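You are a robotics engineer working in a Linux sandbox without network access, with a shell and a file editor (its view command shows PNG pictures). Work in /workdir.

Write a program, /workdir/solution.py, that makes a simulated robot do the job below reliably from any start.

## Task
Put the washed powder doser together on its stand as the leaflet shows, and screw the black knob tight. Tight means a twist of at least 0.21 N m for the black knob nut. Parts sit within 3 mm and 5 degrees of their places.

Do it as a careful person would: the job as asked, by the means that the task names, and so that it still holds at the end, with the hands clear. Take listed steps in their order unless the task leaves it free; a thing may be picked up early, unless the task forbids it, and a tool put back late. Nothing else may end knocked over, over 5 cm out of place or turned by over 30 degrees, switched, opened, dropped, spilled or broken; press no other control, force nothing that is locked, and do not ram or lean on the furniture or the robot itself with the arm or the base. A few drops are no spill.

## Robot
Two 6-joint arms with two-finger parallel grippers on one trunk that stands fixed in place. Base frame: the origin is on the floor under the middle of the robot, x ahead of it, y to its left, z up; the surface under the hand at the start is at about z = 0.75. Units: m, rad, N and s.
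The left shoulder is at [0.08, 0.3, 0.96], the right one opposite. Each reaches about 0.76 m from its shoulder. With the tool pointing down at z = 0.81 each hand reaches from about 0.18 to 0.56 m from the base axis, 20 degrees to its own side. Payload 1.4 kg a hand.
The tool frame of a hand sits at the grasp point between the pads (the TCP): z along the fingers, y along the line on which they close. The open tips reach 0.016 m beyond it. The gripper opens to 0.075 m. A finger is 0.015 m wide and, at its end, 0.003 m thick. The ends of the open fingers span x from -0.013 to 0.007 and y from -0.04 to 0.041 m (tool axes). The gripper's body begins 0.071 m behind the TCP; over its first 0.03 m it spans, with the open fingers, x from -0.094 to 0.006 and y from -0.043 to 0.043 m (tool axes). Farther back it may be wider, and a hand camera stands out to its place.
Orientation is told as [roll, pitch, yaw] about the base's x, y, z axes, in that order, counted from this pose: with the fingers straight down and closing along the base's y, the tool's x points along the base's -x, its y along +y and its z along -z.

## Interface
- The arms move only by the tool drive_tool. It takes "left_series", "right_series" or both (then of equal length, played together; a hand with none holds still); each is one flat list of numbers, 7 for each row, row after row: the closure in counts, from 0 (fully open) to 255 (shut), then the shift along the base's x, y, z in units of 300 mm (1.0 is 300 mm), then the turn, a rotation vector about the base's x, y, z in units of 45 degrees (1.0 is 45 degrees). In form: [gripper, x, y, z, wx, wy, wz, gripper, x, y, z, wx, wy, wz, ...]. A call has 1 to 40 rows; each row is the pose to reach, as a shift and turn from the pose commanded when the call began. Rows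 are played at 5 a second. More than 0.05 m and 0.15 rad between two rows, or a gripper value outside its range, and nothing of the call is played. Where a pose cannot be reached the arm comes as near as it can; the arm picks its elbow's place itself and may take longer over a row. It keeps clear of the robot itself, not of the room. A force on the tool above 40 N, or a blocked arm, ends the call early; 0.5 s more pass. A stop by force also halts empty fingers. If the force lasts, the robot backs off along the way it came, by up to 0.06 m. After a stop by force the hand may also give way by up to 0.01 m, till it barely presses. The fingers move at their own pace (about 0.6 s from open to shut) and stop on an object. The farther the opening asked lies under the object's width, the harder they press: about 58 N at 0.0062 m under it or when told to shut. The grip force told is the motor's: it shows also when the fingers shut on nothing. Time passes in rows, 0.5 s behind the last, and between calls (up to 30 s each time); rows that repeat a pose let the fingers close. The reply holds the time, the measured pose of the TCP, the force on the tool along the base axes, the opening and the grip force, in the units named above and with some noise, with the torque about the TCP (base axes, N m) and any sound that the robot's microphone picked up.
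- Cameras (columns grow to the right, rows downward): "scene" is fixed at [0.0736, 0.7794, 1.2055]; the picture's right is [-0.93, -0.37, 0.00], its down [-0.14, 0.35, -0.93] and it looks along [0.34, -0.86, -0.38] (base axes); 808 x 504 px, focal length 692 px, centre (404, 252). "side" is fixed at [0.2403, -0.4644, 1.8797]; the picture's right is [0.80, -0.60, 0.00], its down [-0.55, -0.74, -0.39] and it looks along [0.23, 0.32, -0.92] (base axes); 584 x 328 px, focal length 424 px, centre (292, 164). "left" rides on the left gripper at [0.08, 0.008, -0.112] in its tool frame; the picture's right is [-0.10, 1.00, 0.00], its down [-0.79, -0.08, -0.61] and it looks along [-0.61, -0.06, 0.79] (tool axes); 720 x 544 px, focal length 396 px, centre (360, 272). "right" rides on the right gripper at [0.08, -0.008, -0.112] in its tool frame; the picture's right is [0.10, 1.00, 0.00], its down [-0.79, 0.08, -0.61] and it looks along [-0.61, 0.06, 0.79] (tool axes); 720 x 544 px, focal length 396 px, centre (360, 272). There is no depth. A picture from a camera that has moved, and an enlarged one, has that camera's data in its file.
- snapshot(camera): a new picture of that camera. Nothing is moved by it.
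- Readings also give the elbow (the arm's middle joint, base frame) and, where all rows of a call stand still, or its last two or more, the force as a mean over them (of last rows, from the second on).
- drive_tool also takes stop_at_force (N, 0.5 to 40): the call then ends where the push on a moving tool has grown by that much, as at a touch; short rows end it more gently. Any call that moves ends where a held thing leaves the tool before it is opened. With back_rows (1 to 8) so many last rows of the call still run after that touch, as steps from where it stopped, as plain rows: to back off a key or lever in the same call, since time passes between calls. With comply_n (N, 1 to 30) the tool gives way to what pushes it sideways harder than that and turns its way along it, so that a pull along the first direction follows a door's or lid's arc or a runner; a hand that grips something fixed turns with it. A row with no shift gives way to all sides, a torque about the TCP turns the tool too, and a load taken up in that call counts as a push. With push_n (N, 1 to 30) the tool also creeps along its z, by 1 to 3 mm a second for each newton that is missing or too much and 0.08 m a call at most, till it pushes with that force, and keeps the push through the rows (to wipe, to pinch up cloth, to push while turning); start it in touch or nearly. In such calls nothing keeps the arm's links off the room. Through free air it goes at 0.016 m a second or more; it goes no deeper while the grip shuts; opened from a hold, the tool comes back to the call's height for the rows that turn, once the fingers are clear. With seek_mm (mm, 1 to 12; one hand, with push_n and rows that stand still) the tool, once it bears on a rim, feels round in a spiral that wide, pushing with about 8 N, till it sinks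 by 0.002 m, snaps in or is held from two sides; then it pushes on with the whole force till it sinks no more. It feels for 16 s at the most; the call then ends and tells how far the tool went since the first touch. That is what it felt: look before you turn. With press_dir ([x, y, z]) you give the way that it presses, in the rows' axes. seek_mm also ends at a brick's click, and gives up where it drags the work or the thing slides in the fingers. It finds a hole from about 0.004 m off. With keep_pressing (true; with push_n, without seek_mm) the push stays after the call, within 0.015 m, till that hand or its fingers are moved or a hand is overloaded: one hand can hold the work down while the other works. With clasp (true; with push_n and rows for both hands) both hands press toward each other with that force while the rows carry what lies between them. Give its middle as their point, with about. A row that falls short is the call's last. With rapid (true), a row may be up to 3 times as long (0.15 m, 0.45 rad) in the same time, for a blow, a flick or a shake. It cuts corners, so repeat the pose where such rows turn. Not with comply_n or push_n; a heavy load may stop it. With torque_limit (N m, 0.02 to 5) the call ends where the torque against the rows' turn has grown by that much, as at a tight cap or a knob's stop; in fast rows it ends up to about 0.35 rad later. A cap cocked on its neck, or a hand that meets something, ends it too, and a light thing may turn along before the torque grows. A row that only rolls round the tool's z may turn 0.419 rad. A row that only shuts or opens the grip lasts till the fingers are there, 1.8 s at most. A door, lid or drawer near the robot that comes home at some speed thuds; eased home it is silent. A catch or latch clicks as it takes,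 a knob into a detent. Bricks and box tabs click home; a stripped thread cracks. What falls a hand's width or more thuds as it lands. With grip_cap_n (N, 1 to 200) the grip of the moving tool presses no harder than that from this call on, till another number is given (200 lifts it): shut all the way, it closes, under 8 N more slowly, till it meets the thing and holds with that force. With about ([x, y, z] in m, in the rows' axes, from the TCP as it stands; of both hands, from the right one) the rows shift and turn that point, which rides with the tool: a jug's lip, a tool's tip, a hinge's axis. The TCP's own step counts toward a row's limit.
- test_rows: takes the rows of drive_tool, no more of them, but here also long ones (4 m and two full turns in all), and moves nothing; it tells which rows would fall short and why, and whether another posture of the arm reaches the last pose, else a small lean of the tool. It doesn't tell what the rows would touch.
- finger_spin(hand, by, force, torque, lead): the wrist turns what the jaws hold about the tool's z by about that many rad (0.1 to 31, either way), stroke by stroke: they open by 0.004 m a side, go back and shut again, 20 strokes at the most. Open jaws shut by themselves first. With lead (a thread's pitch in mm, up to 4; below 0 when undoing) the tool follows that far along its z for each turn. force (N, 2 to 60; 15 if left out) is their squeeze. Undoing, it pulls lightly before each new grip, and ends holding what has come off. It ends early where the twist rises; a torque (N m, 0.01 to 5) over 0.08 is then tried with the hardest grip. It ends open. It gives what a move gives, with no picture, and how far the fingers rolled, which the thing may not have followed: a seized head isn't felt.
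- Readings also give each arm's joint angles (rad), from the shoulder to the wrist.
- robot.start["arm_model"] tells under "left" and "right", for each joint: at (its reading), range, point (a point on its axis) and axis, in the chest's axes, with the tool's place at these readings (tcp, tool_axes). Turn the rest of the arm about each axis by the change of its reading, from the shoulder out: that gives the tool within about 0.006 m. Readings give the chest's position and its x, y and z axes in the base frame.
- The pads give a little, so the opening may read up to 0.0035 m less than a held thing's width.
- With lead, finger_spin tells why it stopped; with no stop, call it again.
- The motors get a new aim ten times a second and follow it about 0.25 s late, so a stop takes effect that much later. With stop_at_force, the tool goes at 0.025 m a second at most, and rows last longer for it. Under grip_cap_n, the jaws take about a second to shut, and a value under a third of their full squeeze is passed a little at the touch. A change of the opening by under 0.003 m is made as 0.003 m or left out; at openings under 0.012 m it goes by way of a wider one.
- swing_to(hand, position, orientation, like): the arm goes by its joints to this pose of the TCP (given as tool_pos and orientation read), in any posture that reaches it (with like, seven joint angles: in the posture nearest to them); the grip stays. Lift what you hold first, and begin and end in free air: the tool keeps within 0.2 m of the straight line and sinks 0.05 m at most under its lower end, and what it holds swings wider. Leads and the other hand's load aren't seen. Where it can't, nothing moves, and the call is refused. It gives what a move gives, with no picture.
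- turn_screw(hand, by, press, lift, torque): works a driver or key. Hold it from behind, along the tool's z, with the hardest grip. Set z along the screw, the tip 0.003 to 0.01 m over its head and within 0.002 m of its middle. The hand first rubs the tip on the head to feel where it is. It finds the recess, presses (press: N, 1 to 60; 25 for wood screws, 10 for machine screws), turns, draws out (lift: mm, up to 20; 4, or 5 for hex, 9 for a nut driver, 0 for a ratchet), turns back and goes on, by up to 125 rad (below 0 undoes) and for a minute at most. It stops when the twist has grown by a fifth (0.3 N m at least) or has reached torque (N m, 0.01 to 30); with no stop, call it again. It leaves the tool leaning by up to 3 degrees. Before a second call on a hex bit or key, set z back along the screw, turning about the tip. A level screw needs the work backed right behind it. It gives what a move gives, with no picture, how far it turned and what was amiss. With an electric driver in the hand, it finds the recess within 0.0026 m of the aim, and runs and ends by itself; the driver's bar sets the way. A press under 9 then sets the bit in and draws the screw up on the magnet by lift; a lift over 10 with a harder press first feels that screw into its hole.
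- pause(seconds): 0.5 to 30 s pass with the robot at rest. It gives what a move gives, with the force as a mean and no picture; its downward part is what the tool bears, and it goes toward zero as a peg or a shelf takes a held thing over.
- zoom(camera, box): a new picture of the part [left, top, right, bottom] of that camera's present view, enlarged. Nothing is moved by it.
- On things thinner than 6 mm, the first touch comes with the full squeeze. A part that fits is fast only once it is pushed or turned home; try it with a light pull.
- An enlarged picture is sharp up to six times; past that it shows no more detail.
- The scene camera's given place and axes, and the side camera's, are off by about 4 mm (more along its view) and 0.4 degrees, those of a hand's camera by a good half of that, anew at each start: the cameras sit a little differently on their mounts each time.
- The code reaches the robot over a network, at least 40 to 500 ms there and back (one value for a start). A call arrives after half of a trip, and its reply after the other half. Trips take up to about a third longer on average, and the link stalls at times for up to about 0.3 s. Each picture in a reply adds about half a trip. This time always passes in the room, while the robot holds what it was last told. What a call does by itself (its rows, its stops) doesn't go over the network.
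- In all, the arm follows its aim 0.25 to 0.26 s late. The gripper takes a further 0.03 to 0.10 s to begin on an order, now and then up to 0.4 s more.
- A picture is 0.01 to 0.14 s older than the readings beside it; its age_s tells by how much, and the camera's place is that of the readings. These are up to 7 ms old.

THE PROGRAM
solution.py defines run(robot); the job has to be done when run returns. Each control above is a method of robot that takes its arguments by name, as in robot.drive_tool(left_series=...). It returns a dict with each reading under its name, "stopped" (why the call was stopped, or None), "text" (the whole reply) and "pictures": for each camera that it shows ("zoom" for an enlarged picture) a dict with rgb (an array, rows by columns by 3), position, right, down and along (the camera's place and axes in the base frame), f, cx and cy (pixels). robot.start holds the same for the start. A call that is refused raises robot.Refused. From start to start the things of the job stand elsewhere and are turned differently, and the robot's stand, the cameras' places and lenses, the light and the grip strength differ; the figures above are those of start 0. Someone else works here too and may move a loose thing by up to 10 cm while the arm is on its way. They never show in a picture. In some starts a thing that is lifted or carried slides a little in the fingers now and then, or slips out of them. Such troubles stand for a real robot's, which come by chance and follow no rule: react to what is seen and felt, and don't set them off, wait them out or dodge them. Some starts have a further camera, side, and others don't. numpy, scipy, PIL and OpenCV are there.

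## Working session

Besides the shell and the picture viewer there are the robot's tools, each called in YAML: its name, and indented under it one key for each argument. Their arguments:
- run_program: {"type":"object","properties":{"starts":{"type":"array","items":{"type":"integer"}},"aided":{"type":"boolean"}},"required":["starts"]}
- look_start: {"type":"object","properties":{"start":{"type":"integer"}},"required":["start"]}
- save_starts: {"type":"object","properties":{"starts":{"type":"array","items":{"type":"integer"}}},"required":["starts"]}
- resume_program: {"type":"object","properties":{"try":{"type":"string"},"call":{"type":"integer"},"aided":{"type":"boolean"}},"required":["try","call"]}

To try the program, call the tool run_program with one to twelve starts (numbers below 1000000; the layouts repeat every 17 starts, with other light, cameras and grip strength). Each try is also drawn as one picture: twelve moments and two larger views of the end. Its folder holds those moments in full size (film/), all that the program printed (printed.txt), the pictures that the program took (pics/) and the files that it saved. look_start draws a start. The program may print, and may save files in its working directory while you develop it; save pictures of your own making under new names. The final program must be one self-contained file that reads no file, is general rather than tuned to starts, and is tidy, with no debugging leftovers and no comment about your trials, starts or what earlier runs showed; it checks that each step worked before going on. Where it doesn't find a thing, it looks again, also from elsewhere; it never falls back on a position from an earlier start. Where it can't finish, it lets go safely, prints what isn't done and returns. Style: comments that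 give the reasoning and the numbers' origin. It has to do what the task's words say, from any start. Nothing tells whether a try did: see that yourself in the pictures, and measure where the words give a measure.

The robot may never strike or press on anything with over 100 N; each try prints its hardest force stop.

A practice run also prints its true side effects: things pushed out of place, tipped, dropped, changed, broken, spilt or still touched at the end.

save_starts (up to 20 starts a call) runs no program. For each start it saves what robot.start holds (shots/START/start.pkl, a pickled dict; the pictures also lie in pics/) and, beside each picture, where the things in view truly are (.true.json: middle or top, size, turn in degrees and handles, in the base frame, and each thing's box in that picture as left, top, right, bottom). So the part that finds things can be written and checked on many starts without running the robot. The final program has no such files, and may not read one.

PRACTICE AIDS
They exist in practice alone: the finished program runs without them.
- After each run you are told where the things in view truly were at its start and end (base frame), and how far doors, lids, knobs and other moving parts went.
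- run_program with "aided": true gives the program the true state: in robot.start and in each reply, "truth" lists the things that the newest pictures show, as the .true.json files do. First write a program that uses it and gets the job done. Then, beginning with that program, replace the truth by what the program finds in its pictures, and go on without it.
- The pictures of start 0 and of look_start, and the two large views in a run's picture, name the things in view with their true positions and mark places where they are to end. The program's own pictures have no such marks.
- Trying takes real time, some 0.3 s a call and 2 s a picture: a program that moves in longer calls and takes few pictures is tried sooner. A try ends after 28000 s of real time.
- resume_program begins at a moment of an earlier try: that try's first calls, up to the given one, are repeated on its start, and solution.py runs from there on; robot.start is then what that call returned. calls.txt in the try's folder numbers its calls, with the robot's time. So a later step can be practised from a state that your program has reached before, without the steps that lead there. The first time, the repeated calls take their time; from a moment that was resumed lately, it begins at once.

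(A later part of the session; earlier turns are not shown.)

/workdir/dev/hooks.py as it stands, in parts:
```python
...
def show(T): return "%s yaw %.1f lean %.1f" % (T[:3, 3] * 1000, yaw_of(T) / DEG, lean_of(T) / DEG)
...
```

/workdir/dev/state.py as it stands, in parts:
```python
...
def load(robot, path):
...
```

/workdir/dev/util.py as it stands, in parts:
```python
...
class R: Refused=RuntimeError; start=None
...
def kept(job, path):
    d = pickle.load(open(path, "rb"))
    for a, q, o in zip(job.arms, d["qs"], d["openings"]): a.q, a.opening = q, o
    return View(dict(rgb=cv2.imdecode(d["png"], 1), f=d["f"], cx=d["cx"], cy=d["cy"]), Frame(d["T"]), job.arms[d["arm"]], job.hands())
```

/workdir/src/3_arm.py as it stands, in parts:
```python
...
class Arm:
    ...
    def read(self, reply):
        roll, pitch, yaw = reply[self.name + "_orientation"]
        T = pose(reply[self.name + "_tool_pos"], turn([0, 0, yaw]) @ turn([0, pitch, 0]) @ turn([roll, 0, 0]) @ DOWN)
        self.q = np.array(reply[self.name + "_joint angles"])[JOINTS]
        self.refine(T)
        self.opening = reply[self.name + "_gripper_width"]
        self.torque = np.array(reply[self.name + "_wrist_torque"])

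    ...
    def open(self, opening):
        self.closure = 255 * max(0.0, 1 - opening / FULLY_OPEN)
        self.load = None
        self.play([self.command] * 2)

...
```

```bash
cd /workdir; cat src/5_handling.py
```

```text
# ------------------------------------------------------------------------------------- handling

GRIP_FORCE = 30       # N; mild enough for the thin hopper; the solid parts get half as much again
HARDEST_GRIP = 200    # N; this lifts the robot's cap on the grip
FINGER_ROOM = 7 * MM  # between an open finger and the part
PAD_GIVE = 1.5 * MM   # the opening reads this much under a held part's width

# How to move a part: by which arm and grip, the tool's pose in the part's frame, and its pose to be.
Plan = collections.namedtuple("Plan", "cost arm grip hold goal")


def holding(grip, tilt):
    """The tool's pose, in a part's frame, that grips it across one of its rounds."""
    R = tool_axes(0, tilt)
    if abs(tilt) > 70 * DEG:  # from its side or from below: the pads' ends just past the round's middle
        return pose(UP * grip[1:].mean() - R @ [0, 0, 11 * MM], R)
    way = np.clip(tilt / (15 * DEG), -1, 1)  # from above: the fingers' lowest corners astride its axis
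    return pose([-way * MM, 0, grip[1]] - R @ [(1 + 6 * way) * MM, 0, 16 * MM], R)


def backed(T, fraction=1.0):
    """On the way by which the hand comes to a part and leaves it: from behind and above."""
    return shifted(T, fraction * (UP * 25 * MM - T[:3, 2] * 35 * MM))


def opening_for(width):
    return round(min(FULLY_OPEN, width + 2 * FINGER_ROOM), 3)


class Handler(Workplace):
    """Takes parts up and puts them down."""

    def __init__(self, robot):
        super().__init__(robot)
        self.tried = []  # the tool's poses in this step's earlier tries; the next try is to differ

    # Planning

    def lift(self, kind, T):
        """How far a part at this pose has to go up before it can be carried sideways."""
        if T[2, 3] < TABLE + STAND_HEIGHT / 2:
            return 35 * MM
        return max(20 * MM, self.stand.T[2, 3] + kind.seat[2] + kind.entry + 24 * MM - T[2, 3])

    def effort(self, arm, T, opening, lift, obstacles):
        """How awkward it is to hold a part with the tool at T and to lift it; infinite if it can't be done."""
        if T[2, 2] > -0.35 or abs(T[2, 1]) > 0.5:  # the fingers point down and close about level
            return np.inf
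        twisted = np.linalg.norm(turn_vector(T[:3, :3] @ tool_axes(arm.bearing(T[:3, 3]), 30 * DEG).T))
        if twisted > 115 * DEG:
            return np.inf
        q, leeway = None, 1.0
        for at in (shifted(T, UP * lift), T, backed(T)):
            q = arm.angles(at, q)
            if q is None:
                return np.inf
            leeway = min(leeway, arm.leeway(q))
        # The fingertips come close to what lies under them by design, so they are let off 6 mm.
        points = hand_points(opening)
        clear = min(gap(apply(at, points) + np.outer(points[:, 2] > 0, UP * 6 * MM), obstacles)
                    for at in (T, backed(T, 0.5), backed(T)))
        if clear < 3 * MM or self.cramped(arm, q) or self.cramped(arm, arm.angles(T, q)):
            return np.inf
        failures = sum(np.linalg.norm(step_between(T, old) * [1, 1, 1, 0.1, 0.1, 0.1]) < 0.025 for old in self.tried)
        return (max(0, 12 * MM - clear) / (4 * MM)) ** 2 + (max(0, 0.35 - leeway) / 0.2) ** 2 \
            + 1.2 * twisted + 3 * abs(T[2, 1]) + 0.5 * failures

    def plans(self, part, start, goals):
        """For each goal that allows it, the best way to take a part there from the pose start.

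        The grasp is the same at both ends, but for a turn about the part's axis that makes no
        difference to the part.  Far from the shoulder the tool has to be tilted, so it is tilted
        at the other end too; a toppled part is stood up by a change of tilt.
        """
        kind, obstacles = part.kind, self.obstacles(but=part)
        azimuths = np.arange(0, 360, 6 if kind.period else 10) * DEG
        spins = np.array([spin(azimuth) for azimuth in azimuths])
        turned = azimuths - azimuths[:, None]
        barred = np.where(np.abs(wrapped(turned, kind.period)) < DEG, 0, np.inf) if kind.period else 0

        def efforts(T, arm, grip, tilt):
            opening, lift = opening_for(2 * grip[0]), self.lift(kind, T)
            costs = np.array([self.effort(arm, tool, opening, lift, obstacles)
                              for tool in T @ spins @ holding(grip, tilt)])
            if kind is KNOB and T[2, 3] > TABLE + STAND_HEIGHT:  # from the right, which leaves room for its first turn
                costs += 2.5 * np.abs(wrapped(yaw_of(T) + azimuths - arm.bearing(T[:3, 3]) - 60 * DEG))
            return costs

        grasps = [(grip, tilt) for grip in kind.grips for tilt in np.arange(-175, 181, 5) * DEG  # that meet no other round
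                  if kind.shape.clearance(apply(holding(grip, tilt), hand_points(2 * grip[0]))).min() > -MM]
        taking = {}
        for goal in goals:
            found = []
            for key, (arm, (grip, tilt)) in enumerate(itertools.product(self.arms, grasps)):
                if key in taking and np.isinf(taking[key]).all():
                    continue
                putting = efforts(goal, arm, grip, tilt)
                if np.isinf(putting).all():
                    continue
                if key not in taking:
                    taking[key] = efforts(start, arm, grip, tilt)
                costs = taking[key][:, None] + putting + barred
                take, put = np.unravel_index(costs.argmin(), costs.shape)
                if np.isfinite(costs[take, put]):
                    found.append(Plan(costs[take, put], arm, grip, spins[take] @ holding(grip, tilt),
                                      goal @ spin(turned[take, put])))
            if found:
                yield min(found, key=lambda plan: plan.cost)

    def free_places(self, part):
        """Places beside and before the stand with room for a part and a hand, the handiest first."""
        places = apply(self.stand.T, grid((0.36, 0.03), (0.09, 0.03), 0) + [0.03, -0.095, -STAND_HEIGHT])
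        radius = max(np.linalg.norm(part.shape.points[:, :2], axis=1).max(), part.shape.height / 2)
        disc = np.vstack([Shape.ring(0, 0, 10 * MM, r)[0][::20] for r in (radius / 2, radius)])
        rooms = np.array([min(gap(place + disc, self.obstacles(but=part), table=False),
                              gap(place + disc + UP * 70 * MM, [self.stand])) for place in places])
        costs = np.linalg.norm(places - [0.43, 0, TABLE], axis=1) + (rooms < 22 * MM)
        return [places[k] for k in np.argsort(costs) if rooms[k] > 9 * MM]

    # Taking up

    def recheck(self, arm, part, reach):
        """Look at a part again from close by and note where it is now."""
        view = self.look(arm)
        scene = [body for body in self.scene() if body is not part]
        seen, share, count = match_part([view], part.kind, part.T, scene, reach)
        note("recheck", part.kind.name, show(seen.T), "was", show(part.T), share, count)  #dev
        overlay([view], [seen], scene, "recheck")  #dev
        # A part that lies, or is up on the stand, is seen from a low angle, with reflections or hardly at all.
        astray = lean_of(part.T) > 10 * DEG or part.T[2, 3] > TABLE + STAND_HEIGHT / 2
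        if share > GOOD_FIT - 0.17 * astray:
            part.frame.T = seen.T
        elif count >= 25 or not astray:
            self.withdraw(arm)
            raise self.lose(part, "is no longer where it was seen")

    def pick(self, part, plan):
        arm, width = plan.arm, 2 * plan.grip[0]
        note("PLAN", part.kind.name, plan.cost, arm.name, plan.grip * 1000, "tilt", np.arccos(-plan.hold[2, 2]) / DEG, "from", show(part.T), "to", show(plan.goal))  #dev

        def target(back=0.0):
            return backed(part.T @ plan.hold, back)

        self.tried += [target(), plan.goal @ plan.hold]
        arm.open(opening_for(width))
        self.travel(arm, arm.angles(target(1), slack=0.045))
        self.recheck(arm, part, 12 * MM)
        onward = target()[:3, 3] - target(1)[:3, 3]
        onward /= np.linalg.norm(onward)
        aside = max(0.8 * MM, (arm.opening - width) / 4)  # the hopper leaves 1.5 mm a side
        for _ in range(4):
            arm.arrive(target(0.6), onward, within=aside, tries=1)
            self.recheck(arm, part, 5 * MM)
            if abs(step_between(arm.pose, target(0.6))[:3] @ arm.pose[:3, 1]) < aside:
                break
        arm.move(target(), touching=True)
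        for retries in (2, 1, 0):
            self.recheck(arm, part, 5 * MM)
            miss = step_between(arm.pose, target())[:3]
            note("grasp miss", miss * 1000)  #dev
            if np.linalg.norm(miss[:2]) < 2.5 * MM and abs(miss[2]) < 1.8 * MM or not retries:
                break
            arm.arrive(target(), onward, tries=1)
        if np.linalg.norm(miss) > 5 * MM:
            self.withdraw(arm)
            raise Trouble("the %s hand can't get round the %s" % (arm.name, part.kind.name))
        self.grasp(arm, part, width, GRIP_FORCE * (1 if part.kind in (HOPPER, KNOB) else 1.5))
        self.loose.remove(part)
        arm.load, arm.grasp, arm.width = part, inverse(arm.pose) @ part.T, arm.opening
        arm.grasp[1, 3] -= apply(arm.grasp, UP * plan.grip[1:].mean())[1]  # the fingers have centred it
        self.take_up(arm)

    def grasp(self, arm, part, width, force):
        arm.shut(force)
        if abs(arm.opening + PAD_GIVE - width) > 3.5 * MM:
            arm.open(opening_for(width))
            self.withdraw(arm)
            raise self.lose(part, "was not between the fingers")

    def take_up(self, arm):
        """Lift the held part straight up, clear of what it stood on or in."""
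        for share in (1, 0.8, 0.6):
            path = arm.straight(shifted(arm.pose, UP * share * self.lift(arm.load.kind, arm.pose @ arm.grasp)))
            if path:
                arm.follow(path)
                break
        self.check_grip(arm)

    def check_grip(self, arm):
        """Raise Trouble if the part has left the fingers.  They may also just have got a narrower round."""
        if arm.opening < arm.width - 3 * MM:
            arm.play([arm.command] * 3)  # till they have shut
        if arm.opening < 12 * MM:
            part = arm.load
            part.frame.T = arm.pose @ arm.grasp
            arm.open(opening_for(arm.width))
            self.withdraw(arm)
            raise self.lose(part, "slipped out of the fingers")
        arm.width = arm.opening

    # Putting down

    def let_go(self, arm, opening):
        arm.relax()
        arm.open(opening)
        self.withdraw(arm)

    def withdraw(self, arm):
        """Take the open hand off a part, the way it came or, at the end of its reach, any other."""
        T = arm.pose
        for away in (backed(T), shifted(T, UP * 35 * MM), shifted(T, -T[:3, 2] * 40 * MM), backed(T, 0.5)):
            path = arm.straight(away, pace=0.008)
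            if path:
                return arm.follow(path)

    def set_down(self, arm, goal):
        """Put the held part on the table in this pose."""
        part, T = arm.load, goal @ inverse(arm.grasp)
        self.travel(arm, arm.angles(shifted(T, UP * 30 * MM), slack=0.045))
        self.check_grip(arm)
        arm.move(shifted(T, -UP * 6 * MM), pace=0.006, touching=True)  # the table's height is good to 5 mm
        self.let_go(arm, opening_for(arm.width + PAD_GIVE))
        part.frame.T = goal
        self.loose.append(part)

    def put_away(self, arm):
        """Stand the held part on any free place of the table, if need be from a lean that it drops back from."""
        part, roll = arm.load, -np.arctan2(arm.grasp[1, 1], arm.grasp[1, 0])
        yaws, opening = np.arange(0, 360, 15) * DEG, opening_for(arm.width)
        self.take_up(arm)
        for lean, place in itertools.product((0, -14 * DEG, 14 * DEG), self.free_places(part)):
            goals = [part.kind.resting(place, lean, yaw, roll) for yaw in yaws]
            costs = [self.effort(arm, goal @ inverse(arm.grasp), opening, 30 * MM, self.obstacles()) for goal in goals]
            if min(costs) < np.inf:
                self.set_down(arm, goals[np.argmin(costs)])
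                part.frame.T = upright(place, yaws[np.argmin(costs)] + roll)
                return
        raise Impasse("there is no place to put the %s down" % part.kind.name)

    def detour(self, part, seat):
        """A plan that brings a part, which can't go to its seat in one grasp, a step nearer to that.

        That is to stand it where it can go on from; or else to lay it where it can be stood up.
        """
        kind, places = part.kind, self.free_places(part)
        places = [places[k] for k in peaks(np.array(places), -np.arange(len(places)) / 1e3, 0.08, 12, -1)]

        def standing(where):
            return [kind.resting(place, 0, yaw) for place in where for yaw in np.arange(0, kind.period or DEG, 30 * DEG)]

        for plan in self.plans(part, part.T, standing(places)):
            if lean_of(part.T) > 45 * DEG or any(self.plans(part, plan.goal, [seat.T])):
                return plan
        lying = [kind.resting(place, lean, yaw) for lean in kind.rests[:1] for place in places
                 for yaw in np.arange(0, 360, 45) * DEG]
        for plan in self.plans(part, part.T, lying):
            if any(self.plans(part, plan.goal, standing([np.r_[apply(plan.goal, kind.shape.middle)[:2], TABLE]]))):
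                return plan
        raise Impasse("no hand can bring the %s to the stand" % kind.name)
```

```bash
cd /workdir; cat src/6_job.py
```

```text
# ------------------------------------------------------------------------------------------ job

TIGHT = 0.21  # N m, as the task asks
TWIST_ERROR = 0.04  # the scatter of the torque's reading while the knob runs free
MOST_TRIES = 14  # for one step; standing a toppled part up takes up to five


def misfit(part, seat):
    """How far sideways a part is from fitting on what holds it at its seat."""
    turned = wrapped(yaw_of(part.T) - yaw_of(seat.T), part.kind.period) if part.kind.period else 0
    return np.linalg.norm((part.T - seat.T)[:2, 3]) + 0.5 * part.kind.key * abs(turned)


def sits(part, seat):
    """Whether a part is within the task's 3 mm and 5 degrees of its seat, with a margin for the cameras."""
    miss, turned = (part.T - seat.T)[:3, 3], wrapped(yaw_of(part.T) - yaw_of(seat.T), part.kind.period or 1e-9)
    if part.kind is KNOB and miss[2] < 0:  # it may be some way down its thread
        miss[2] = min(0, miss[2] + THREAD)
    return np.linalg.norm(miss) < 2.2 * MM and lean_of(part.T) < 3 * DEG and abs(turned) < 3.5 * DEG


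class Job(Handler):

    def __init__(self, robot):
        super().__init__(robot)
        self.tight = False

    # Watching a part at the stand

    def attend(self, watcher, part):
        """Bring the free hand's camera to where it sees the held part across the other's view."""
        worker = self.other(watcher)
        part.frame.T = worker.pose @ worker.grasp
        points, hiders = apply(part.T, part.shape.points[::3]), self.scene() + self.hands()
        hiders.pop(len(self.scene()) + self.arms.index(watcher))
        point, best = part.T[:3, 3] - UP * 0.015, (0, None)
        for turned, elevation, distance in itertools.product((-45, -30, -15, 0, 15), (22, 32), (0.28, 0.34, 0.42)):
            azimuth = watcher.bearing(point) + watcher.side * turned * DEG
            T = viewpoint(watcher, point, azimuth, elevation * DEG, distance)
            q = watcher.angles(T)
            if q is not None and self.room(watcher, q, FULLY_OPEN) > 25 * MM:
                across = abs(heading(azimuth) @ worker.pose[:3, 1])
                merit = unhidden(points, apply(T, watcher.mount[:3, 3]), hiders).mean() * (0.3 + across) \
                    * (1 + elevation / 100 - distance) * (1.1 if np.abs(q - watcher.q).max() < 0.25 else 1)
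                best = max(best, (merit, q), key=lambda choice: choice[0])
        if best[1] is None:
            raise Trouble("there is no place from which to watch the stand")
        if watcher.opening < FULLY_OPEN - 2 * MM:
            watcher.open(FULLY_OPEN)
        self.travel(watcher, best[1])

    def measure(self, part, arms, doubt, otherwise=()):
        """Fit a part at the stand, with the cameras, to the stand and to what is on it already.

        doubt is the covariance of its present pose; if it isn't there, it is looked for round the
        poses in otherwise.  Returns the share of its edges found.
        """
        middle = (apply(self.stand.T, [0, 0, 0.015]) + part.middle) / 2
        views = [self.look(arm) if arm.load else self.look(arm, middle, 0.27) for arm in arms]
        built, scene = [body for body in self.built() if body is not part], self.scene() + [part]
        for view in views:
            register(view, built, scene)
        for wheel in built:
            if wheel.kind is WHEEL:  # nothing keeps it from turning
                wheel.frame.expect(wheel.T, spread(1e-6, 1e-6, 1e-6, 1 * DEG))
        expected = part.T  #dev

        def settle():
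            slide(views, part, scene, grid(*[(2 * sd, MM) for sd in np.sqrt(np.diag(doubt))[:3]]), 0.7 * MM)
            part.frame.expect(part.T, doubt)
            return fit(views, [part, *built], scene, reaches=(5, 4, 3, 2, 2, 2))

        shares = settle()
        if shares[part][0] < GOOD_FIT + 0.1 and otherwise:
            first, found = shares, part.T
            slide(views, part, scene, grid(*[(14 * MM, 2 * MM)] * 3), 1.5 * MM, otherwise)
            shares = settle()
            note("wide", first[part][0], shares[part][0], show(part.T))  #dev
            if shares[part][0] < first[part][0]:
                shares, part.frame.T = first, found
        for body in [part, *built]:
            body.frame.covariance = None
        note("measure", part.kind.name, show(inverse(self.stand.T) @ part.T), "sd", np.sqrt(np.diag(part.frame.posterior)) * 1000,  #dev
             "moved", step_between(expected, part.T) * 1000, [(round(float(s), 2), int(n)) for s, n in shares.values()], [step_between(v.frame.prior, v.frame.T) * 1000 for v in views])  #dev
        overlay(views, [part, *built], scene, "measure")  #dev
        for view in views:
            if shares[self.stand][0] > GOOD_FIT and not view.arm.touching:  # a push bends the arm
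                self.sight(view)
        return shares[part][0]

    def watch(self, arm):
        """Find by both cameras where the held part is, and so how it sits in the fingers.

        Between two flat pads it can slide, swivel about the line on which they close, and roll
        about its own axis.
        """
        self.check_grip(arm)
        part, pads = arm.load, pose([0, 0, 10 * MM])
        part.frame.T = arm.pose @ arm.grasp
        rolls = np.arange(-12, 13, 4) * DEG if part.kind.period else [0]
        swivelled = [arm.pose @ pads @ pose(R=turn([0, angle, 0])) @ inverse(pads) @ arm.grasp @ spin(roll)
                     for angle in np.arange(-35, 36, 5) * DEG for roll in rolls]
        doubt = spread(3 * MM, 3 * MM, 3 * DEG, 3 * DEG if part.kind.period else 1e-4)
        if self.measure(part, self.arms, doubt, swivelled) < GOOD_FIT - 0.1:
            raise Trouble("the %s can't be made out in the fingers" % part.kind.name)
        arm.grasp = inverse(arm.pose) @ part.T

    # Putting a part on

    def put_on(self, arm, seat):
        """Line the held part up over its seat and let it down."""
        part, kind = arm.load, arm.load.kind

        def above(height):
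            return shifted(seat.T, UP * (kind.entry + height)) @ inverse(arm.grasp)

        self.travel(arm, arm.angles(above(22 * MM), slack=0.03))
        self.check_grip(arm)
        self.attend(self.other(arm), part)
        arm.arrive(above(8 * MM), within=2 * MM, tries=2)
        for attempt in range(12):
            self.watch(arm)
            note("lined up?", step_between(part.T, seat.T) * 1000, "aside", misfit(part, seat) * 1000)  #dev
            # The chamfers take up about 1.5 mm; the longer it takes, the more is left to the wiggle.
            if misfit(part, seat) < (1.2 + 0.12 * attempt) * MM and lean_of(part.T) < (1.2 + 0.15 * attempt) * DEG:
                if self.lower(arm, seat) and (kind is not KNOB or self.start_thread(arm, seat)):
                    return
                arm.move(shifted(arm.pose, UP * max((above(8 * MM) - arm.pose)[2, 3], 0)))
                self.watch(arm)
            if misfit(part, seat) > 6 * MM or lean_of(part.T) > 4 * DEG:  # it has shifted in the fingers
                if any(arm.angles(above(up), arm.q, slack=0.03) is None for up in (-kind.entry, 15 * MM)) or gap(
                        apply(above(8 * MM - kind.entry), hand_points(round(arm.opening, 3))), self.obstacles()) < 0:
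                    raise Trouble("the %s sits too crooked in the fingers" % kind.name)
                arm.move(shifted(arm.pose, UP * 10 * MM))
                arm.move(above(15 * MM))
            arm.arrive(above(5 * MM), tries=2)
        raise Trouble("the %s would not go in" % kind.name)

    def lower(self, arm, seat):
        """Let the held part down onto its seat.  Returns whether it is seen to have got there.

        On a rim a hard push would only swivel it in the fingers.  Once it is seen to have entered,
        it may take 6 N to overcome the friction of the fit.
        """
        part, kind = arm.load, arm.load.kind
        # The fingertips may land on the stand before the part does; it slides the rest.
        floor = max(0, 2 * MM - gap(apply(seat.T @ inverse(arm.grasp), hand_points(round(arm.opening, 3))), self.built()))

        def height():
            return (arm.pose @ arm.grasp - seat.T)[2, 3]

        def slides(wanted):
            arm.move(shifted(arm.pose, UP * (wanted - height())), pace=0.005, touching=True)
            self.check_grip(arm)
            stalled_at = height()
            note("lowered", wanted * 1000, height() * 1000, "floor", floor * 1000)  #dev
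            if stalled_at > max(wanted + 2.5 * MM, floor + 1.5 * MM):
                arm.wiggle(2.5)
                self.check_grip(arm)
                note("wiggled", 2.5, stalled_at * 1000, height() * 1000)  #dev
            return wanted > 0 and height() < max(wanted + 2.5 * MM, stalled_at - 3 * MM)

        for push in (0, 4, 6, 6):
            if push:
                arm.wiggle(push)
                note("wiggled", push, height() * 1000)  #dev
            if push or slides(kind.entry - 5.5 * MM):
                while slides(height() - 12 * MM if height() > 17 * MM else -3 * MM):
                    pass
            self.watch(arm)
            lean = lean_of(part.T)
            note("entered?", height() * 1000, misfit(part, seat) * 1000, lean / DEG)  #dev
            if height() + kind.key * lean > kind.entry - MM or misfit(part, seat) > 2 * MM or lean > 4 * DEG:
                return False
            if height() < floor + 1.5 * MM:
                return True
        return False

    def swing(self, arm, axis, T, angle, touching):
        """Carry the tool from the pose T counterclockwise round the vertical through a point."""
        path = [arm.q]
        for turned in np.linspace(0, angle, 2 + int(abs(angle) / 0.13))[1:]:
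            path.append(arm.angles(upright(axis, turned) @ pose(-axis) @ T, path[-1], slack=0.045))
            if path[-1] is None:
                raise Trouble("the %s hand can't turn so far" % arm.name)
        arm.follow(path[1:], touching)

    def true_up(self, arm):
        """Turn the wheel, by itself or by the top plate, till one of its holes is right over the spout."""
        for _ in range(3):
            error = wrapped(yaw_of(self.stand.T) - yaw_of(arm.load.T), WHEEL.period)
            note("true up", error / DEG)  #dev
            if abs(error) < 2 * DEG:
                return
            self.swing(arm, self.stand.T[:3, 3], arm.pose, error, touching=True)
            self.watch(arm)

    # The knob

    def sweep(self, arm, tilt):
        """The longest clockwise run of azimuths in which the open hand can be at the knob."""
        top, grip = apply(self.stand.T, KNOB.seat), KNOB.grips[0]
        obstacles = [body for body in self.obstacles() if body.kind is not KNOB]
        points = hand_points(opening_for(2 * grip[0]))

        def possible(azimuth):
            high, low = (upright(top + UP * up, azimuth) @ holding(grip, tilt) for up in (5 * MM, -THREAD))
            return arm.angles(high, slack=-0.08) is not None \
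                and gap(apply(low, points) + np.outer(points[:, 2] > 0, UP * 4 * MM), obstacles) > 7 * MM

        azimuths = arm.bearing(top) + np.arange(80, -81, -4) * DEG
        return max((list(run) for ok, run in itertools.groupby(azimuths, possible) if ok), key=len, default=[])

    def start_thread(self, arm, seat):
        """Give the held knob its first turn, pressing lightly.  Returns whether it sits square."""
        self.clear(self.other(arm))
        T = arm.pose
        azimuth, tilt = np.arctan2(T[1, 2], T[0, 2]), np.arccos(-T[2, 2])
        angle = min([azimuth, *self.sweep(arm, tilt)]) - azimuth
        self.swing(arm, seat.T[:3, 3], shifted(T, -UP * 3 * MM), angle, touching=True)
        self.check_grip(arm)
        knob = Body(KNOB.shape, Frame(seat.T), kind=KNOB)
        share = self.measure(knob, [arm], spread(0.7 * MM, 3 * MM, 2 * DEG, 1e-4))
        if share > GOOD_FIT and knob.T[2, 3] < seat.T[2, 3] + 1.5 * MM and lean_of(knob.T) < 3 * DEG:
            return True
        self.swing(arm, seat.T[:3, 3], arm.pose, -angle, touching=True)  # in case the thread has caught
        arm.move(shifted(T, UP * 15 * MM))
        self.attend(self.other(arm), arm.load)
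        return False

    def tighten(self):
        """Screw the knob down, stroke by stroke.

        Out there the fingers can't point straight down, so the wrist can't spin the knob;
        instead the tilted hand swings round the post, lets go, and swings back.
        """
        knob, grip = self.fitted[-1], KNOB.grips[0]
        post, opening = apply(self.stand.T, KNOB.seat - UP * THREAD), opening_for(2 * grip[0])
        arm, tilt, azimuths = max(((arm, tilt, self.sweep(arm, tilt)) for arm in self.arms
                                   for tilt in np.arange(40, 66, 5) * DEG), key=lambda way: min(len(way[2]), 26))
        if len(azimuths) < 6:
            raise Impasse("no hand has room to turn the knob")
        stroke = min(azimuths[0] - azimuths[-1], 85 * DEG)
        first = (azimuths[0] + azimuths[-1] + stroke) / 2
        advance, left = LEAD * stroke / (2 * np.pi), knob.T[2, 3] - post[2]
        frictions, twists = [0.05], [0.0]  # the joints' own friction reads as about 0.05 N m
        note("TIGHTEN", arm.name, tilt / DEG, first / DEG, stroke / DEG)  #dev

        def at(turned, lower=0.0):
            return upright(post + UP * (max(left, 0) - lower), first - turned) @ holding(grip, tilt)

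        self.clear(self.other(arm))
        arm.open(opening)
        self.travel(arm, arm.angles(backed(at(stroke / 2), 0.7), slack=0.045))
        arm.move(at(stroke / 2))
        self.swing(arm, post, at(stroke / 2), stroke / 2, touching=False)
        for count in range(int(2 * THREAD / advance)):
            knob.frame.T = upright(post + UP * left)
            if count % 5 == 0 or left < 3 * advance:
                if self.measure(knob, [arm], spread(0.2 * MM, 2 * MM, 0.5 * DEG, 1e-4)) > GOOD_FIT:
                    note("LEFT", left * 1000, (knob.T[2, 3] - post[2]) * 1000)  #dev
                    left = knob.T[2, 3] - post[2]
            # While the knob runs free the grip is light, so that it would slip before it strips.
            # Then the twist is read every few degrees; it grows by 0.015 to 0.03 N m a degree.
            free = left > advance + 0.25 * MM
            self.grasp(arm, knob, 2 * grip[0], GRIP_FORCE if free else HARDEST_GRIP)
            width, turned = arm.opening, 0.0
            while turned < stroke - DEG:
                step = min(stroke - turned, stroke if free else (6 if max(twists) < 0.12 else 3) * DEG)
                self.swing(arm, post, at(turned, 1.5 * MM), -step, touching=True)
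                turned += step
                if arm.opening < width - 2.5 * MM:
                    self.let_go(arm, opening)
                    raise Trouble("the fingers slide off the knob")
                if left < 1.5 * MM:
                    twists.append(arm.torque[2] - np.median(frictions))
                # Weak fingers ride over the knob's ribs before one reading leaves no doubt; then several do.
                if max(twists) > TIGHT + 3.5 * TWIST_ERROR or np.sum(np.array(twists) > TIGHT + TWIST_ERROR) > 4:
                    note("TIGHT", np.array(twists) * 100, np.median(frictions))  #dev
                    self.tight = True
                    return self.let_go(arm, opening)
            if free:
                frictions.append(arm.torque[2])
            left = max(left - advance, 0)
            arm.open(opening)
            self.swing(arm, post, at(stroke), stroke, touching=False)
        self.withdraw(arm)
        raise Impasse("the knob turns without coming tight")

    # The whole job

    def accept(self, part, seat):
        """Count a part as fitted.  The wheel's turn is its own; the others' poses are their seats'."""
        if part.kind is WHEEL:
            seat = Body(WHEEL.shape, Frame(upright(seat.T[:3, 3], yaw_of(part.T))), kind=WHEEL)
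        self.fitted.append(seat)
        self.tried = []
        self.calibrate()

    def assemble(self, kind):
        """Put one part in its place and see that it is there, or at least bring it a step nearer."""
        parts, seats = [part for part in self.loose if part.kind is kind], self.seats(kind)
        for part, seat in itertools.product(parts, seats):
            if sits(part, seat):  # it has dropped into place
                self.loose.remove(part)
                return self.accept(part, seat)
        # One that has come to lie on the stand is in the way of the others.
        parts, seat = [part for part in parts if part.T[2, 3] > TABLE + STAND_HEIGHT / 2] or parts, seats[0]
        options = [(plan, part) for part in parts for plan in self.plans(part, part.T, [seat.T])]
        if not options:
            plan = self.detour(parts[0], seat)
            self.pick(parts[0], plan)
            return self.set_down(plan.arm, plan.goal)
        plan, part = min(options, key=lambda option: option[0].cost)
        seat.offset = inverse(seat.frame.T) @ plan.goal
        self.pick(part, plan)
        self.put_on(plan.arm, seat)
        if kind in (WHEEL, YELLOW):
            self.true_up(plan.arm)
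        self.let_go(plan.arm, opening_for(plan.arm.width + PAD_GIVE))
        if kind is not KNOB:  # that is looked at again and again while it is screwed down
            share = self.measure(part, self.arms, spread(2.5 * MM, 3 * MM, 2 * DEG, 3 * DEG if kind.period else 1e-4))
            note("SEATED", kind.name, step_between(seat.T, part.T) * 1000, share)  #dev
            if share < GOOD_FIT - 0.1 or not sits(part, seat):
                raise self.lose(part, "is not seated")
        self.accept(part, seat)

    def go_on(self):
        """Do the next thing that the state of the job calls for."""
        for arm in self.arms:
            if arm.load:  # it wouldn't go on; it is taken afresh
                return self.put_away(arm)
        if len(self.fitted) == len(ORDER):
            return self.tighten()
        kind = ORDER[len(self.fitted)]
        if self.lost or not any(part.kind is kind for part in self.loose):
            self.search(kind)
        self.assemble(kind)

    def work(self):
        tries, why = collections.Counter(), "it was moved about to no avail"
        while not self.tight:
            step = len(self.fitted)
            tries[step] += 1
            if tries[step] > MOST_TRIES:
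                raise Impasse(why)
            try:
                self.go_on()
            except Trouble as trouble:
                why = str(trouble)
                note("TROUBLE", trouble)  #dev
            if len(self.fitted) > step: save(self, str(len(self.fitted)))  #dev

    def leave(self):
        """Put down what is still held and take both hands out of the way."""
        for arm in self.arms:
            if arm.load:
                with contextlib.suppress(Trouble, Impasse):
                    self.put_away(arm)
        for arm in self.arms:
            if self.stand and not arm.load:
                self.clear(arm)


def run(robot):
    job = Job(robot)
    try:
        job.survey()
        job.search(ORDER[0])
        job.work()
    except (Trouble, Impasse, robot.Refused) as reason:
        undone = ["put on the " + kind.name for kind in ORDER[len(job.fitted):]] + ["tighten the knob"]
        print("Stopped: %s. Not done: %s." % (reason, ", ".join(undone)))
    with contextlib.suppress(robot.Refused):
        job.leave()
```

```bash
cd /workdir; cat dev/state.py; cat dev/r2.py; cat dev/r9.py; cat dev/hooks.py; cat dev/build.py; cat dev/lg.sh dev/ov.sh; ls runs/026_start52 | head -80; sh dev/lg.sh 026 52 50 200 220 | head -80
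```

```text
KINDS = {k.name: k for k in ORDER}
def save(job, tag):
    if os.environ.get("OFFLINE"): return
    wheel = next((b for b in job.fitted if b.kind is WHEEL), None)
    B = lambda b: b and (b.kind.name, b.frame.T, b.offset, bool(wheel and b is not wheel and b.frame is wheel.frame))
    D = dict(calls=CALLS[0], stand=job.stand.T, loose=[B(b) for b in job.loose], fitted=[B(b) for b in job.fitted], lost=B(job.lost),
             sight=[(job.arms.index(s[0]), *s[1:]) for s in job.sightings], start={k: v for k, v in job.arms[0].robot.start.items()},
             arms=[{k: (B(v) if k == "load" else v) for k, v in vars(a).items() if k not in ("robot", "lens")} for a in job.arms])
    D["start"] = dict(D["start"], pictures={k: v for k, v in D["start"]["pictures"].items() if k in ("left", "right")})
    pickle.dump(D, open("state_%s.pkl" % tag, "wb"))
    note("CHECKPOINT", tag, "call", CALLS[0])
def load(robot, path):
    D = pickle.load(open(path, "rb"))
    robot = Counted(robot); robot.start = D["start"]; CALLS[0] = D["calls"]
    job = Job(robot)
    def B(b):
        if not b: return b
        if len(b) == 2: return Body(KINDS[b[0]].shape, Frame(b[1]), kind=KINDS[b[0]])
        return Body(KINDS[b[0]].shape, next(x.frame for x in job.fitted if x.kind is WHEEL) if b[3] else Frame(b[1]), b[2], KINDS[b[0]])
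    job.stand = Body(STAND, Frame(D["stand"])); job.backdrop = Body(BACKDROP, job.stand.frame)
    job.loose = [B(b) for b in D["loose"]]; job.lost = B(D.get("lost"))
    for b in D["fitted"]: job.fitted.append(B(b))
    job.sightings = [(job.arms[s[0]], *s[1:]) for s in D["sight"]]
    for a, d in zip(job.arms, D["arms"]):
        vars(a).update(d); a.load = B(a.load)
    return job
import traceback
def keep_views(job):
    """dev only: keep the views that are taken while something is lost or toppled"""
    look = job.look
    def looking(arm, *a, **k):
        v = look(arm, *a, **k)
        if job.lost or any(lean_of(b.T) > 10 * DEG or b.T[2, 3] > .79 for b in job.loose):
            pickle.dump(dict(png=cv2.imencode(".png", v.rgb)[1], f=v.f, cx=v.centre[0] + .5, cy=v.centre[1] + .5, T=v.frame.T, arm=job.arms.index(arm),
                             qs=[x.q for x in job.arms], openings=[x.opening for x in job.arms]), open("view_%03d.pkl" % CALLS[0], "wb"))
        return v
    job.look = looking
    search = job.search
    def searching(kind):
        if job.lost: save(job, "lost%d" % CALLS[0])
        return search(kind)
    job.search = searching
def run(robot):
    global TRUTH
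    TRUTH = True
    job = Job(Counted(robot))
    keep_views(job)
    try:
        try:
            job.survey(); job.search(ORDER[0]); save(job, "0")
            job.work()
            print("DONE")
        except (Trouble, Impasse) as t:
            note("IMPASSE", t); print("IMPASSE", t)
        job.leave()
    except Exception:
        note(traceback.format_exc()); print(traceback.format_exc()[-300:])
import traceback
def run(robot):
    job = load(robot, "/workdir/runs/020_start14/state_lined.pkl")
    try:
        arm = job.arms[1]; part = arm.load; seat = job.seats(YELLOW)[0]
        seat.offset = pickle.load(open("/workdir/runs/020_start14/seat.pkl", "rb"))
        above = lambda h: shifted(seat.T, UP * (YELLOW.entry + h)) @ inverse(arm.grasp)
        height = lambda: (arm.pose @ arm.grasp - seat.T)[2, 3]
        out = heading(arm.bearing(seat.T[:3, 3])); side = cross(UP, out)
        def see(tag):
            job.watch(arm); d = (part.T - seat.T)[:3, 3]
            note("SEE", tag, "out %.1f side %.1f h %.1f lean %.1f" % (d @ out * 1000, d @ side * 1000, d[2] * 1000, lean_of(part.T) / DEG))
        for o, s in ((1.2, 0), (2, 0), (-1.5, 0), (0, 1.7), (1, -1.5), (2.5, 0), (-2.5, 0), (0, -2.5)):
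            arm.arrive(shifted(above(5 * MM), (out * o + side * s) * MM), tries=2)
            see("before")
            arm.move(shifted(arm.pose, UP * (.0205 - height())), pace=0.005, touching=True)
            see("slid")
            if height() > .022:
                arm.wiggle(part.T[:3, 3], 2.5); see("wiggled")
            arm.move(shifted(arm.pose, UP * (YELLOW.entry + 8 * MM - height())))
    except Exception:
        note(traceback.format_exc()); print(traceback.format_exc()[-300:])
# ---- development hooks
import pickle, time, os
np.set_printoptions(suppress=True, precision=1, linewidth=220, floatmode="fixed")
LOGF = open("log.txt", "a") if not os.environ.get("OFFLINE") else None
CALLS = [0]
T0 = time.time()
def note(*a):
    s = "[%d %.0fs] " % (CALLS[0], time.time() - T0) + " ".join(("%.2f" % x if isinstance(x, float) else str(x)) for x in a)
    if LOGF: LOGF.write(s + "\n"); LOGF.flush()
    else: print(s)
def note_call(arm, reply, n):
    t = reply["text"]
    extra = [l for l in t.split("\n") if any(w in l.lower() for w in ("sound", "reach", "stop", "thud", "click", "crack", "slip", "left the"))]
    T = arm.pose
    note("  drive", arm.name, n, "t=%.0f" % reply.get("clock", -1), T[:3, 3] * 1000, "w=%.1f" % (arm.opening * 1000), "g=%.0f" % reply[arm.name + "_grip_force"], "lead", (arm.command - arm.q) * 1000,
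         "F", np.array(reply[arm.name + "_ft_force"]), "Mz %.2f" % arm.torque[2], reply["stopped"] or "", " | ".join(extra)[:300])
def show(T): return "%s yaw %.1f lean %.1f" % (T[:3, 3] * 1000, yaw_of(T) / DEG, lean_of(T) / DEG)
def overlay(views, bodies, scene, tag):
    ims = []
    for view in views:
        im = cv2.resize(np.ascontiguousarray(view.rgb[..., ::-1]), None, fx=1.5, fy=1.5, interpolation=cv2.INTER_CUBIC)
        for k, b in enumerate(bodies):
            p, _ = visible_edges(view, b, list(bodies) + [s for s in scene if s not in bodies])
            for u in view.project(apply(b.T, p)):
                cv2.circle(im, tuple(int(x) for x in ((u + .5) * 1.5 - .5) * 16), 14, (0, 0, 255) if b.kind else (0, 255, 0), -1, cv2.LINE_AA, 4)
        ims.append(cv2.resize(im[::-1, ::-1], (int(im.shape[1] * 816 / im.shape[0]), 816)))
    cv2.imwrite("ov_%03d_%s.jpg" % (CALLS[0], tag.replace(" ", "_")), np.hstack(ims))
class Counted:
    def __init__(self, robot):
        self.r = robot; self.start = robot.start; self.Refused = robot.Refused; self.replies = []
    def __getattr__(self, name):
        f = getattr(self.r, name)
        def call(**k):
            CALLS[0] += 1
            r = f(**k)
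            if "truth" in r and name in ("snapshot", "zoom") and TRUTH:
                note("    truth", "; ".join("%s %d,%d,%d y%d t%d" % (t["name"].split()[-1] if "plate" not in t["name"] else t["name"].split()[0], *(round(x * 1000) for x in t["centre"]), t["yaw"], t["tilt"]) for t in r["truth"] if "leaf" not in t["name"]))
            return r
        return call
    def __reduce__(self): return (int, ())
TRUTH = False
import sys, glob, re
"""build.py [final] | build.py extra.py  -> solution.py"""
src = "\n\n".join(open(f).read().rstrip("\n") + "\n" for f in sorted(glob.glob("/workdir/src/*.py")))
if sys.argv[1:2] == ["final"]:
    src = "".join(l for l in src.splitlines(True) if not l.rstrip().endswith("#dev"))
else:
    src += "\n\n" + open("/workdir/dev/hooks.py").read()
    for f in sys.argv[1:]:
        src += "\n\n" + open(f).read()
open("/workdir/solution.py", "w").write(src)
compile(src, "solution.py", "exec")
print(len(src.splitlines()), "lines")
#!/bin/bash
# lg.sh run start [from] [to] [width]
grep -v "  drive\|    truth" /workdir/runs/$1_start$2/log.txt | awk -v a=${3:-0} -v b=${4:-9999} '{n=substr($1,2)+0; if(n>=a&&n<=b)print}' | sed -E 's/ sd \[[^]]*\]//; s/arrive (left|right) \[[^]]*\]/arrive/' | cut -c1-${5:-170}
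#!/bin/bash
for d in /workdir/runs/$1_start*; do echo "== ${d##*_start}"; grep -h "TROUBLE\|IMPASSE\|FOUND\|wide\|TIGHT \|blocked\|out of reach\|Error" $d/log.txt | sed -e 's/lead.*stopped in/ stopped in/' -e 's/TIGHT \[.*\(.\{32\}\)$/TIGHT ..\1/' | cut -c1-150; done; date
calls.txt
film
film.png
log.txt
ov_032_recheck.jpg
ov_034_recheck.jpg
ov_036_recheck.jpg
ov_038_recheck.jpg
ov_045_measure.jpg
ov_048_measure.jpg
ov_054_measure.jpg
ov_059_measure.jpg
ov_062_recheck.jpg
ov_064_recheck.jpg
ov_066_recheck.jpg
ov_089_adopt.jpg
ov_090_adopt.jpg
ov_091_adopt.jpg
pics
printed.txt
solution.py
state_0.pkl
state_1.pkl
state_lost73.pkl
view_076.pkl
view_078.pkl
view_080.pkl
view_082.pkl
view_087.pkl
view_088.pkl
view_089.pkl
view_090.pkl
view_091.pkl
view_093.pkl
view_096.pkl
view_098.pkl
view_100.pkl
view_102.pkl
view_104.pkl
view_106.pkl
view_108.pkl
view_110.pkl
view_112.pkl
[50 204s] lowered 19.91 21.80 floor 1.07
[51 206s] lowered 9.80 9.09 floor 1.07
[52 209s] lowered -3.00 -0.20 floor 1.07
[54 211s] measure outlet spout [  0.1 -40.0 -35.9] yaw 50.0 lean 0.6 moved [ 0.2 -1.4  0.3 -1.7  1.8 -0.0] [(0.78, 224), (0.92, 1496)] [array([-0.3,  0.8,  0.1, -2.6, -1.5,  3.8]), array([-0.6, -0.6, -0.9, -2.6,  1.0,  3
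[54 211s] entered? 0.15 0.10 0.56
[59 219s] measure outlet spout [  0.2 -39.6 -36.0] yaw 50.0 lean 0.1 moved [ 0.4  0.0 -0.1  2.7 -7.5 -0.0] [(0.88, 350), (0.87, 1749)] [array([-0.3,  0.7,  0.2, -2.5, -1.4,  3.9]), array([ 0.2, -0.9, -1.3, -1.7,  2.7,  1
[59 219s] SEATED outlet spout [ 0.4 -0.1  0.0 -2.3  0.9 -0.8] 0.88
[59 219s] CHECKPOINT 1 call 59
[59 225s] PLAN white wear plate 0.71 left [12.0 11.5 28.0] tilt 45.00 from [562.5 264.9 749.5] yaw -41.0 lean 0.2 to [607.5  50.2 835.0] yaw -75.8 lean 0.0
[62 231s] recheck white wear plate [562.2 267.8 750.2] yaw -40.5 lean 0.3 was [562.5 264.9 749.5] yaw -41.0 lean 0.2 0.96 380.96
[63 233s] arrive [ 1.2  0.4  0.7 -1.9 -1.9 -1.6]
[64 234s] recheck white wear plate [562.3 268.3 750.5] yaw -40.5 lean 0.3 was [562.2 267.8 750.2] yaw -40.5 lean 0.3 0.95 510.76
[66 237s] recheck white wear plate [562.3 268.3 750.6] yaw -40.4 lean 0.3 was [562.3 268.3 750.5] yaw -40.5 lean 0.3 0.87 447.46
[66 237s] grasp miss [ 0.4 -1.2  0.4]
[73 257s] TROUBLE the white wear plate slipped out of the fingers
[73 257s] CHECKPOINT lost73 call 73
[88 291s] candidate [616.5  41.2 899.7] 0.57
[89 295s] best_fit white wear plate 0.41 [630.2  42.0 899.2] [621.9  39.9 886.9] yaw 100.1 lean 35.0 (np.float64(0.6489463444707199), np.float64(227.21731093212088)) [26.5 21.6  0.0 30.2 25.4  0.0 21.3 30.0 40.6 29.2]
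[89 322s] candidate [667.7  57.1 861.0] 0.69
[90 337s] best_fit white wear plate 0.34 [679.3  72.7 862.4] [670.8  70.3 850.3] yaw -69.3 lean 36.1 (np.float64(0.5292749767503201), np.float64(240.368873205488)) [29.6 26.1 25.4 21.0 27.1 23.6 31.7  0.0  0.0 34.3]
[90 337s] candidate [636.4 148.2 853.0] 0.44
[91 343s] best_fit white wear plate 0.20 [642.5 143.6 854.1] [637.1 137.5 841.5] yaw -17.3 lean 33.1 (np.float64(0.2630069159280202), np.float64(157.39559819164776)) [ 0.0 17.2 19.7  0.0 18.9  0.0 14.1 15.2 18.7 19.5]
[112 390s] IMPASSE the white wear plate was not found
```

```bash
cd /workdir; grep -n "" runs/026_start52/log.txt | awk -F: '$1>0' | grep -E "\[(6[6-9]|7[0-9]|8[0-2]) " | cut -c1-420; ls runs/026_start52/pics | tail -30; cat dev/util.py; cat dev/off.py; cat dev/t25.py
```

```text
116:[66 237s]     truth spout 572,35,821 y-110 t0; white 569,260,765 y-42 t0; wheel 463,328,762 y-70 t0; cup 497,-49,768 y-50 t0; cup 464,-157,768 y-103 t0; cup 532,-273,768 y-97 t0; yellow 666,-176,764 y-97 t0; hopper 668,-370,791 y27 t0; nut 505,65,761 y130 t0; tub 709,299,806 y-92 t0; tub 680,420,806 y-80 t0
117:[66 237s] recheck white wear plate [562.3 268.3 750.6] yaw -40.4 lean 0.3 was [562.3 268.3 750.5] yaw -40.5 lean 0.3 0.87 447.46
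118:[66 237s] grasp miss [ 0.4 -1.2  0.4]
119:[67 239s]   drive left 3 t=158 [556.7 268.3 778.8] w=22.7 g=46 lead [ -7.1  14.5 -10.0  -6.4 -14.1  -5.7] F [-1.3  0.7 -0.4] Mz 0.03  
120:[68 242s]   drive left 7 t=160 [551.4 270.0 805.4] w=22.7 g=46 lead [ -2.4 -23.6 -23.5   3.7  -7.3  -3.1] F [-0.6 -0.1 -2.6] Mz 0.01  
121:[69 250s]   drive right 25 t=166 [ 331.5 -379.8 1028.2] w=48.3 g=0 lead [-2.7 -9.1  9.0  8.4 -6.0 -2.0] F [0.4 0.6 0.3] Mz -0.02  
122:[70 253s]   drive left 21 t=168 [554.7 269.7 894.5] w=0.0 g=7 lead [ 321.2  372.4 -789.9  413.1 -221.3 -213.8] F [ 1.8 -0.8 -1.8] Mz 0.08 stopped in row 6 (left hand): the held thing left the tool; the commanded pose is now the measured one stopped in row 6 (left hand): the held thing left the tool; the commanded pose is now the measured one
123:[71 254s]   drive left 3 t=169 [554.9 269.5 894.1] w=0.0 g=7 lead [-0.4 -1.4  0.3  1.1 -0.3 -0.3] F [0.3 0.3 0.3] Mz 0.00  
124:[72 255s]   drive left 2 t=171 [554.9 269.3 894.1] w=37.1 g=0 lead [-1.3 -1.5  0.6  0.8 -2.0 -0.9] F [-0.3 -1.0  0.2] Mz -0.04  
125:[73 257s]   drive left 13 t=174 [534.2 269.6 948.4] w=37.1 g=0 lead [  2.8 -18.3 -11.0  13.2   3.8   5.1] F [0.6 0.2 0.1] Mz -0.03  
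126:[73 257s] TROUBLE the white wear plate slipped out of the fingers
127:[73 257s] CHECKPOINT lost73 call 73
128:[74 260s]   drive left 12 t=178 [442.0 261.9 976.4] w=37.1 g=0 lead [ 4.8  6.7 -2.4  7.2 -7.5 -1.2] F [-0.8 -0.1 -0.5] Mz 0.03  
129:[75 261s]   drive left 2 t=179 [441.3 262.1 976.7] w=74.9 g=0 lead [ 5.2  6.6 -1.2  3.1 -7.4 -1.9] F [-2.0  0.5  0.2] Mz 0.06  
130:[76 262s]     truth spout 572,35,821 y-110 t0; white 561,260,771 y-47 t6; wheel 460,330,762 y-71 t0; cup 497,-49,768 y-50 t0; cup 464,-157,768 y-103 t0; cup 532,-273,768 y-97 t0; yellow 666,-176,764 y-97 t0; hopper 668,-370,791 y27 t0; nut 505,65,761 y130 t0; tub 709,299,806 y-92 t0; tub 680,420,806 y-80 t0
131:[77 265s]   drive left 10 t=183 [515.1 210.0 978.8] w=74.9 g=0 lead [  3.1  20.7 -15.1   7.8   8.6   6.3] F [-1.7  0.5 -0.9] Mz -0.03  
132:[78 265s]     truth spout 572,35,821 y-110 t0; white 561,260,771 y-47 t6; wheel 460,330,762 y-71 t0; cup 497,-49,768 y-50 t0; cup 464,-157,768 y-103 t0; cup 532,-273,768 y-97 t0; yellow 666,-176,764 y-97 t0; hopper 668,-370,791 y27 t0; nut 505,65,761 y130 t0; tub 709,299,806 y-92 t0; tub 680,420,806 y-80 t0
133:[79 269s]   drive left 12 t=187 [459.6 387.4 976.3] w=74.9 g=0 lead [  0.1 -21.9  17.3 -16.9  -5.6  -0.6] F [3.2 0.5 1.4] Mz 0.03  
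134:[80 270s]     truth spout 572,35,821 y-110 t0; white 561,260,771 y-47 t6; wheel 460,330,762 y-71 t0; cup 497,-49,768 y-50 t0; cup 464,-157,768 y-103 t0; cup 532,-273,768 y-97 t0; yellow 666,-176,764 y-97 t0; hopper 668,-370,791 y27 t0; nut 505,65,761 y130 t0; tub 680,420,806 y-80 t0; tub 709,299,806 y-92 t0
135:[81 274s]   drive left 13 t=191 [354.8 201.7 977.7] w=74.9 g=0 lead [  0.5 -19.1  19.9 -14.9   7.1   3.5] F [ 1.9 -1.0  1.1] Mz 0.01  
136:[82 274s]     truth spout 572,35,821 y-110 t0; white 561,260,771 y-47 t6; wheel 460,330,762 y-71 t0; cup 497,-49,768 y-50 t0; cup 464,-157,768 y-103 t0; cup 532,-273,768 y-97 t0; yellow 666,-176,764 y-97 t0; hopper 668,-370,791 y27 t0; nut 505,65,761 y130 t0; tub 709,299,806 y-92 t0; tub 680,420,806 y-80 t0
110_zoom.json
110_zoom.png
111_zoom.json
111_zoom.png
112_zoom.json
112_zoom.png
113_zoom.json
113_zoom.png
115_zoom.json
115_zoom.png
117_left.json
117_left.png
121_left.json
121_left.png
123_left.json
123_left.png
126_right.json
126_right.png
128_right.json
128_right.png
130_right.json
130_right.png
132_right.json
132_right.png
135_right.json
135_right.png
137_right.json
137_right.png
139_right.json
139_right.png
import json
from PIL import Image
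class R: Refused=RuntimeError; start=None
def pic(path):
    p=json.load(open(path+'.json')); p['rgb']=np.array(Image.open(path+'.png').convert('RGB')); return p
def view_of(job,path,arm=None,opening=None):
    p=pic(path); arm=arm or job.arms['right' in path]
    T=camera_pose(p)@inverse(arm.given_mount)
    q=arm.unchain(T,arm.q)
    if q is None or arm.leeway(q)<-.3: q=arm.unchain(T,arm.angles(T,slack=1))
    arm.q=q
    if opening: arm.opening=opening
    return View(p,Frame(arm.pose@arm.mount),arm,job.hands())
def kept(job, path):
    d = pickle.load(open(path, "rb"))
    for a, q, o in zip(job.arms, d["qs"], d["openings"]): a.q, a.opening = q, o
    return View(dict(rgb=cv2.imdecode(d["png"], 1), f=d["f"], cx=d["cx"], cy=d["cy"]), Frame(d["T"]), job.arms[d["arm"]], job.hands())
import os, glob
os.environ["OFFLINE"] = "1"
for _f in sorted(glob.glob("/workdir/src/*.py")) + ["/workdir/dev/hooks.py"]:
    exec(compile(open(_f).read(), _f, "exec"))
class Fake:
    Refused = RuntimeError
    def __init__(s, n): s.start = pickle.load(open(f"/workdir/shots/{n}/start.pkl", "rb"))
exec(open('off.py').read()); exec(open('state.py').read()); exec(open('util.py').read())
import re,sys
os.chdir('/tmp')
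ims=[]
for run,call in (('022_start6',44),('022_start22',44),('022_start1',174),('022_start6',341)):
    d='/workdir/runs/'+run+'/'
    job=load(R(),d+'state_lost%d.pkl'%call)
    fs=[f for f in sorted(glob.glob(d+'view_*')) if int(f[-7:-4])>call][:2]; print(fs)
    it=iter(fs); V=[kept(job,f) for f in fs]
    def look(arm,at,width,V=V):
        v=V[job.arms.index(arm)]
        if width>.3: return v
        k=.32/width; c=v.project(at)
        M=np.array([[k,0,359.5-k*c[0]],[0,k,271.5-k*c[1]]]); cc=M@[*v.centre,1]
        return View(dict(rgb=cv2.warpAffine(v.rgb,M,(720,544),flags=cv2.INTER_CUBIC),f=v.f*k,cx=cc[0]+.5,cy=cc[1]+.5),v.frame,arm,v.hands)
    job.look=look; job.face=lambda *a: True
    short={'black knob nut':'nut','measuring cup':'cup'}[job.lost.kind.name]
    for l in open(d+'log.txt'):
        if 'truth' in l and int(l[1:].split()[0])>call+3:
            for m in re.finditer(short+r' ([-\d]+),([-\d]+),([-\d]+) y([-\d]+) t(\d+)',l): print('   truth',m[0],apply(inverse(job.stand.T),np.array([int(m[k]) for k in (1,2,3)])/1000)*1000)
            break
    t=time.time(); seats=job.seats; job.seats=lambda k,seats=seats: seats(SPOUT if k is CUP else k); CALLS[0]=len(ims)
    for f in job.search_stand(job.lost): print(f[0],time.time()-t)
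    ims.append(cv2.resize(cv2.imread('/tmp/ov_%03d_adopt.jpg'%len(ims)),None,fx=.42,fy=.42))
cv2.imwrite('/tmp/a.jpg',np.vstack([np.hstack([i[:,:880] for i in ims[k:k+2]]) for k in (0,2)]))
```

```bash
cd /workdir/dev; cat > t27.py <<'E'
exec(open('off.py').read()); exec(open('state.py').read()); exec(open('util.py').read())
d='/workdir/runs/026_start52/'
job=load(R(),d+'state_lost73.pkl')
V=[kept(job,d+'view_%03d.pkl'%k) for k in (76,78,80,82)]
ims=[v.rgb[::-1,::-1,::-1] for v in V]
cv2.imwrite('/tmp/a.jpg',np.vstack([np.hstack(ims[:2]),np.hstack(ims[2:])]))
print([(b.kind.name,show(b.T)) for b in job.loose], show(job.lost.T))
E
python3 t27.py
```

```text
[('powder hopper', '[ 670.3 -366.0  750.1] yaw 27.9 lean 0.4'), ('yellow top plate', '[ 664.3 -168.5  747.4] yaw 24.2 lean 0.3'), ('blue cup wheel', '[454.2 334.8 749.6] yaw 50.5 lean 0.4'), ('measuring cup', '[ 461.9 -152.0  748.9] yaw -0.0 lean 0.1'), ('measuring cup', '[496.0 -44.1 749.3] yaw 0.0 lean 0.1'), ('measuring cup', '[ 530.1 -269.8  749.1] yaw -0.0 lean 0.0'), ('black knob nut', '[500.8  68.7 748.9] yaw -0.0 lean 0.1')] [560.2 269.8 865.9] yaw -40.7 lean 0.6
```

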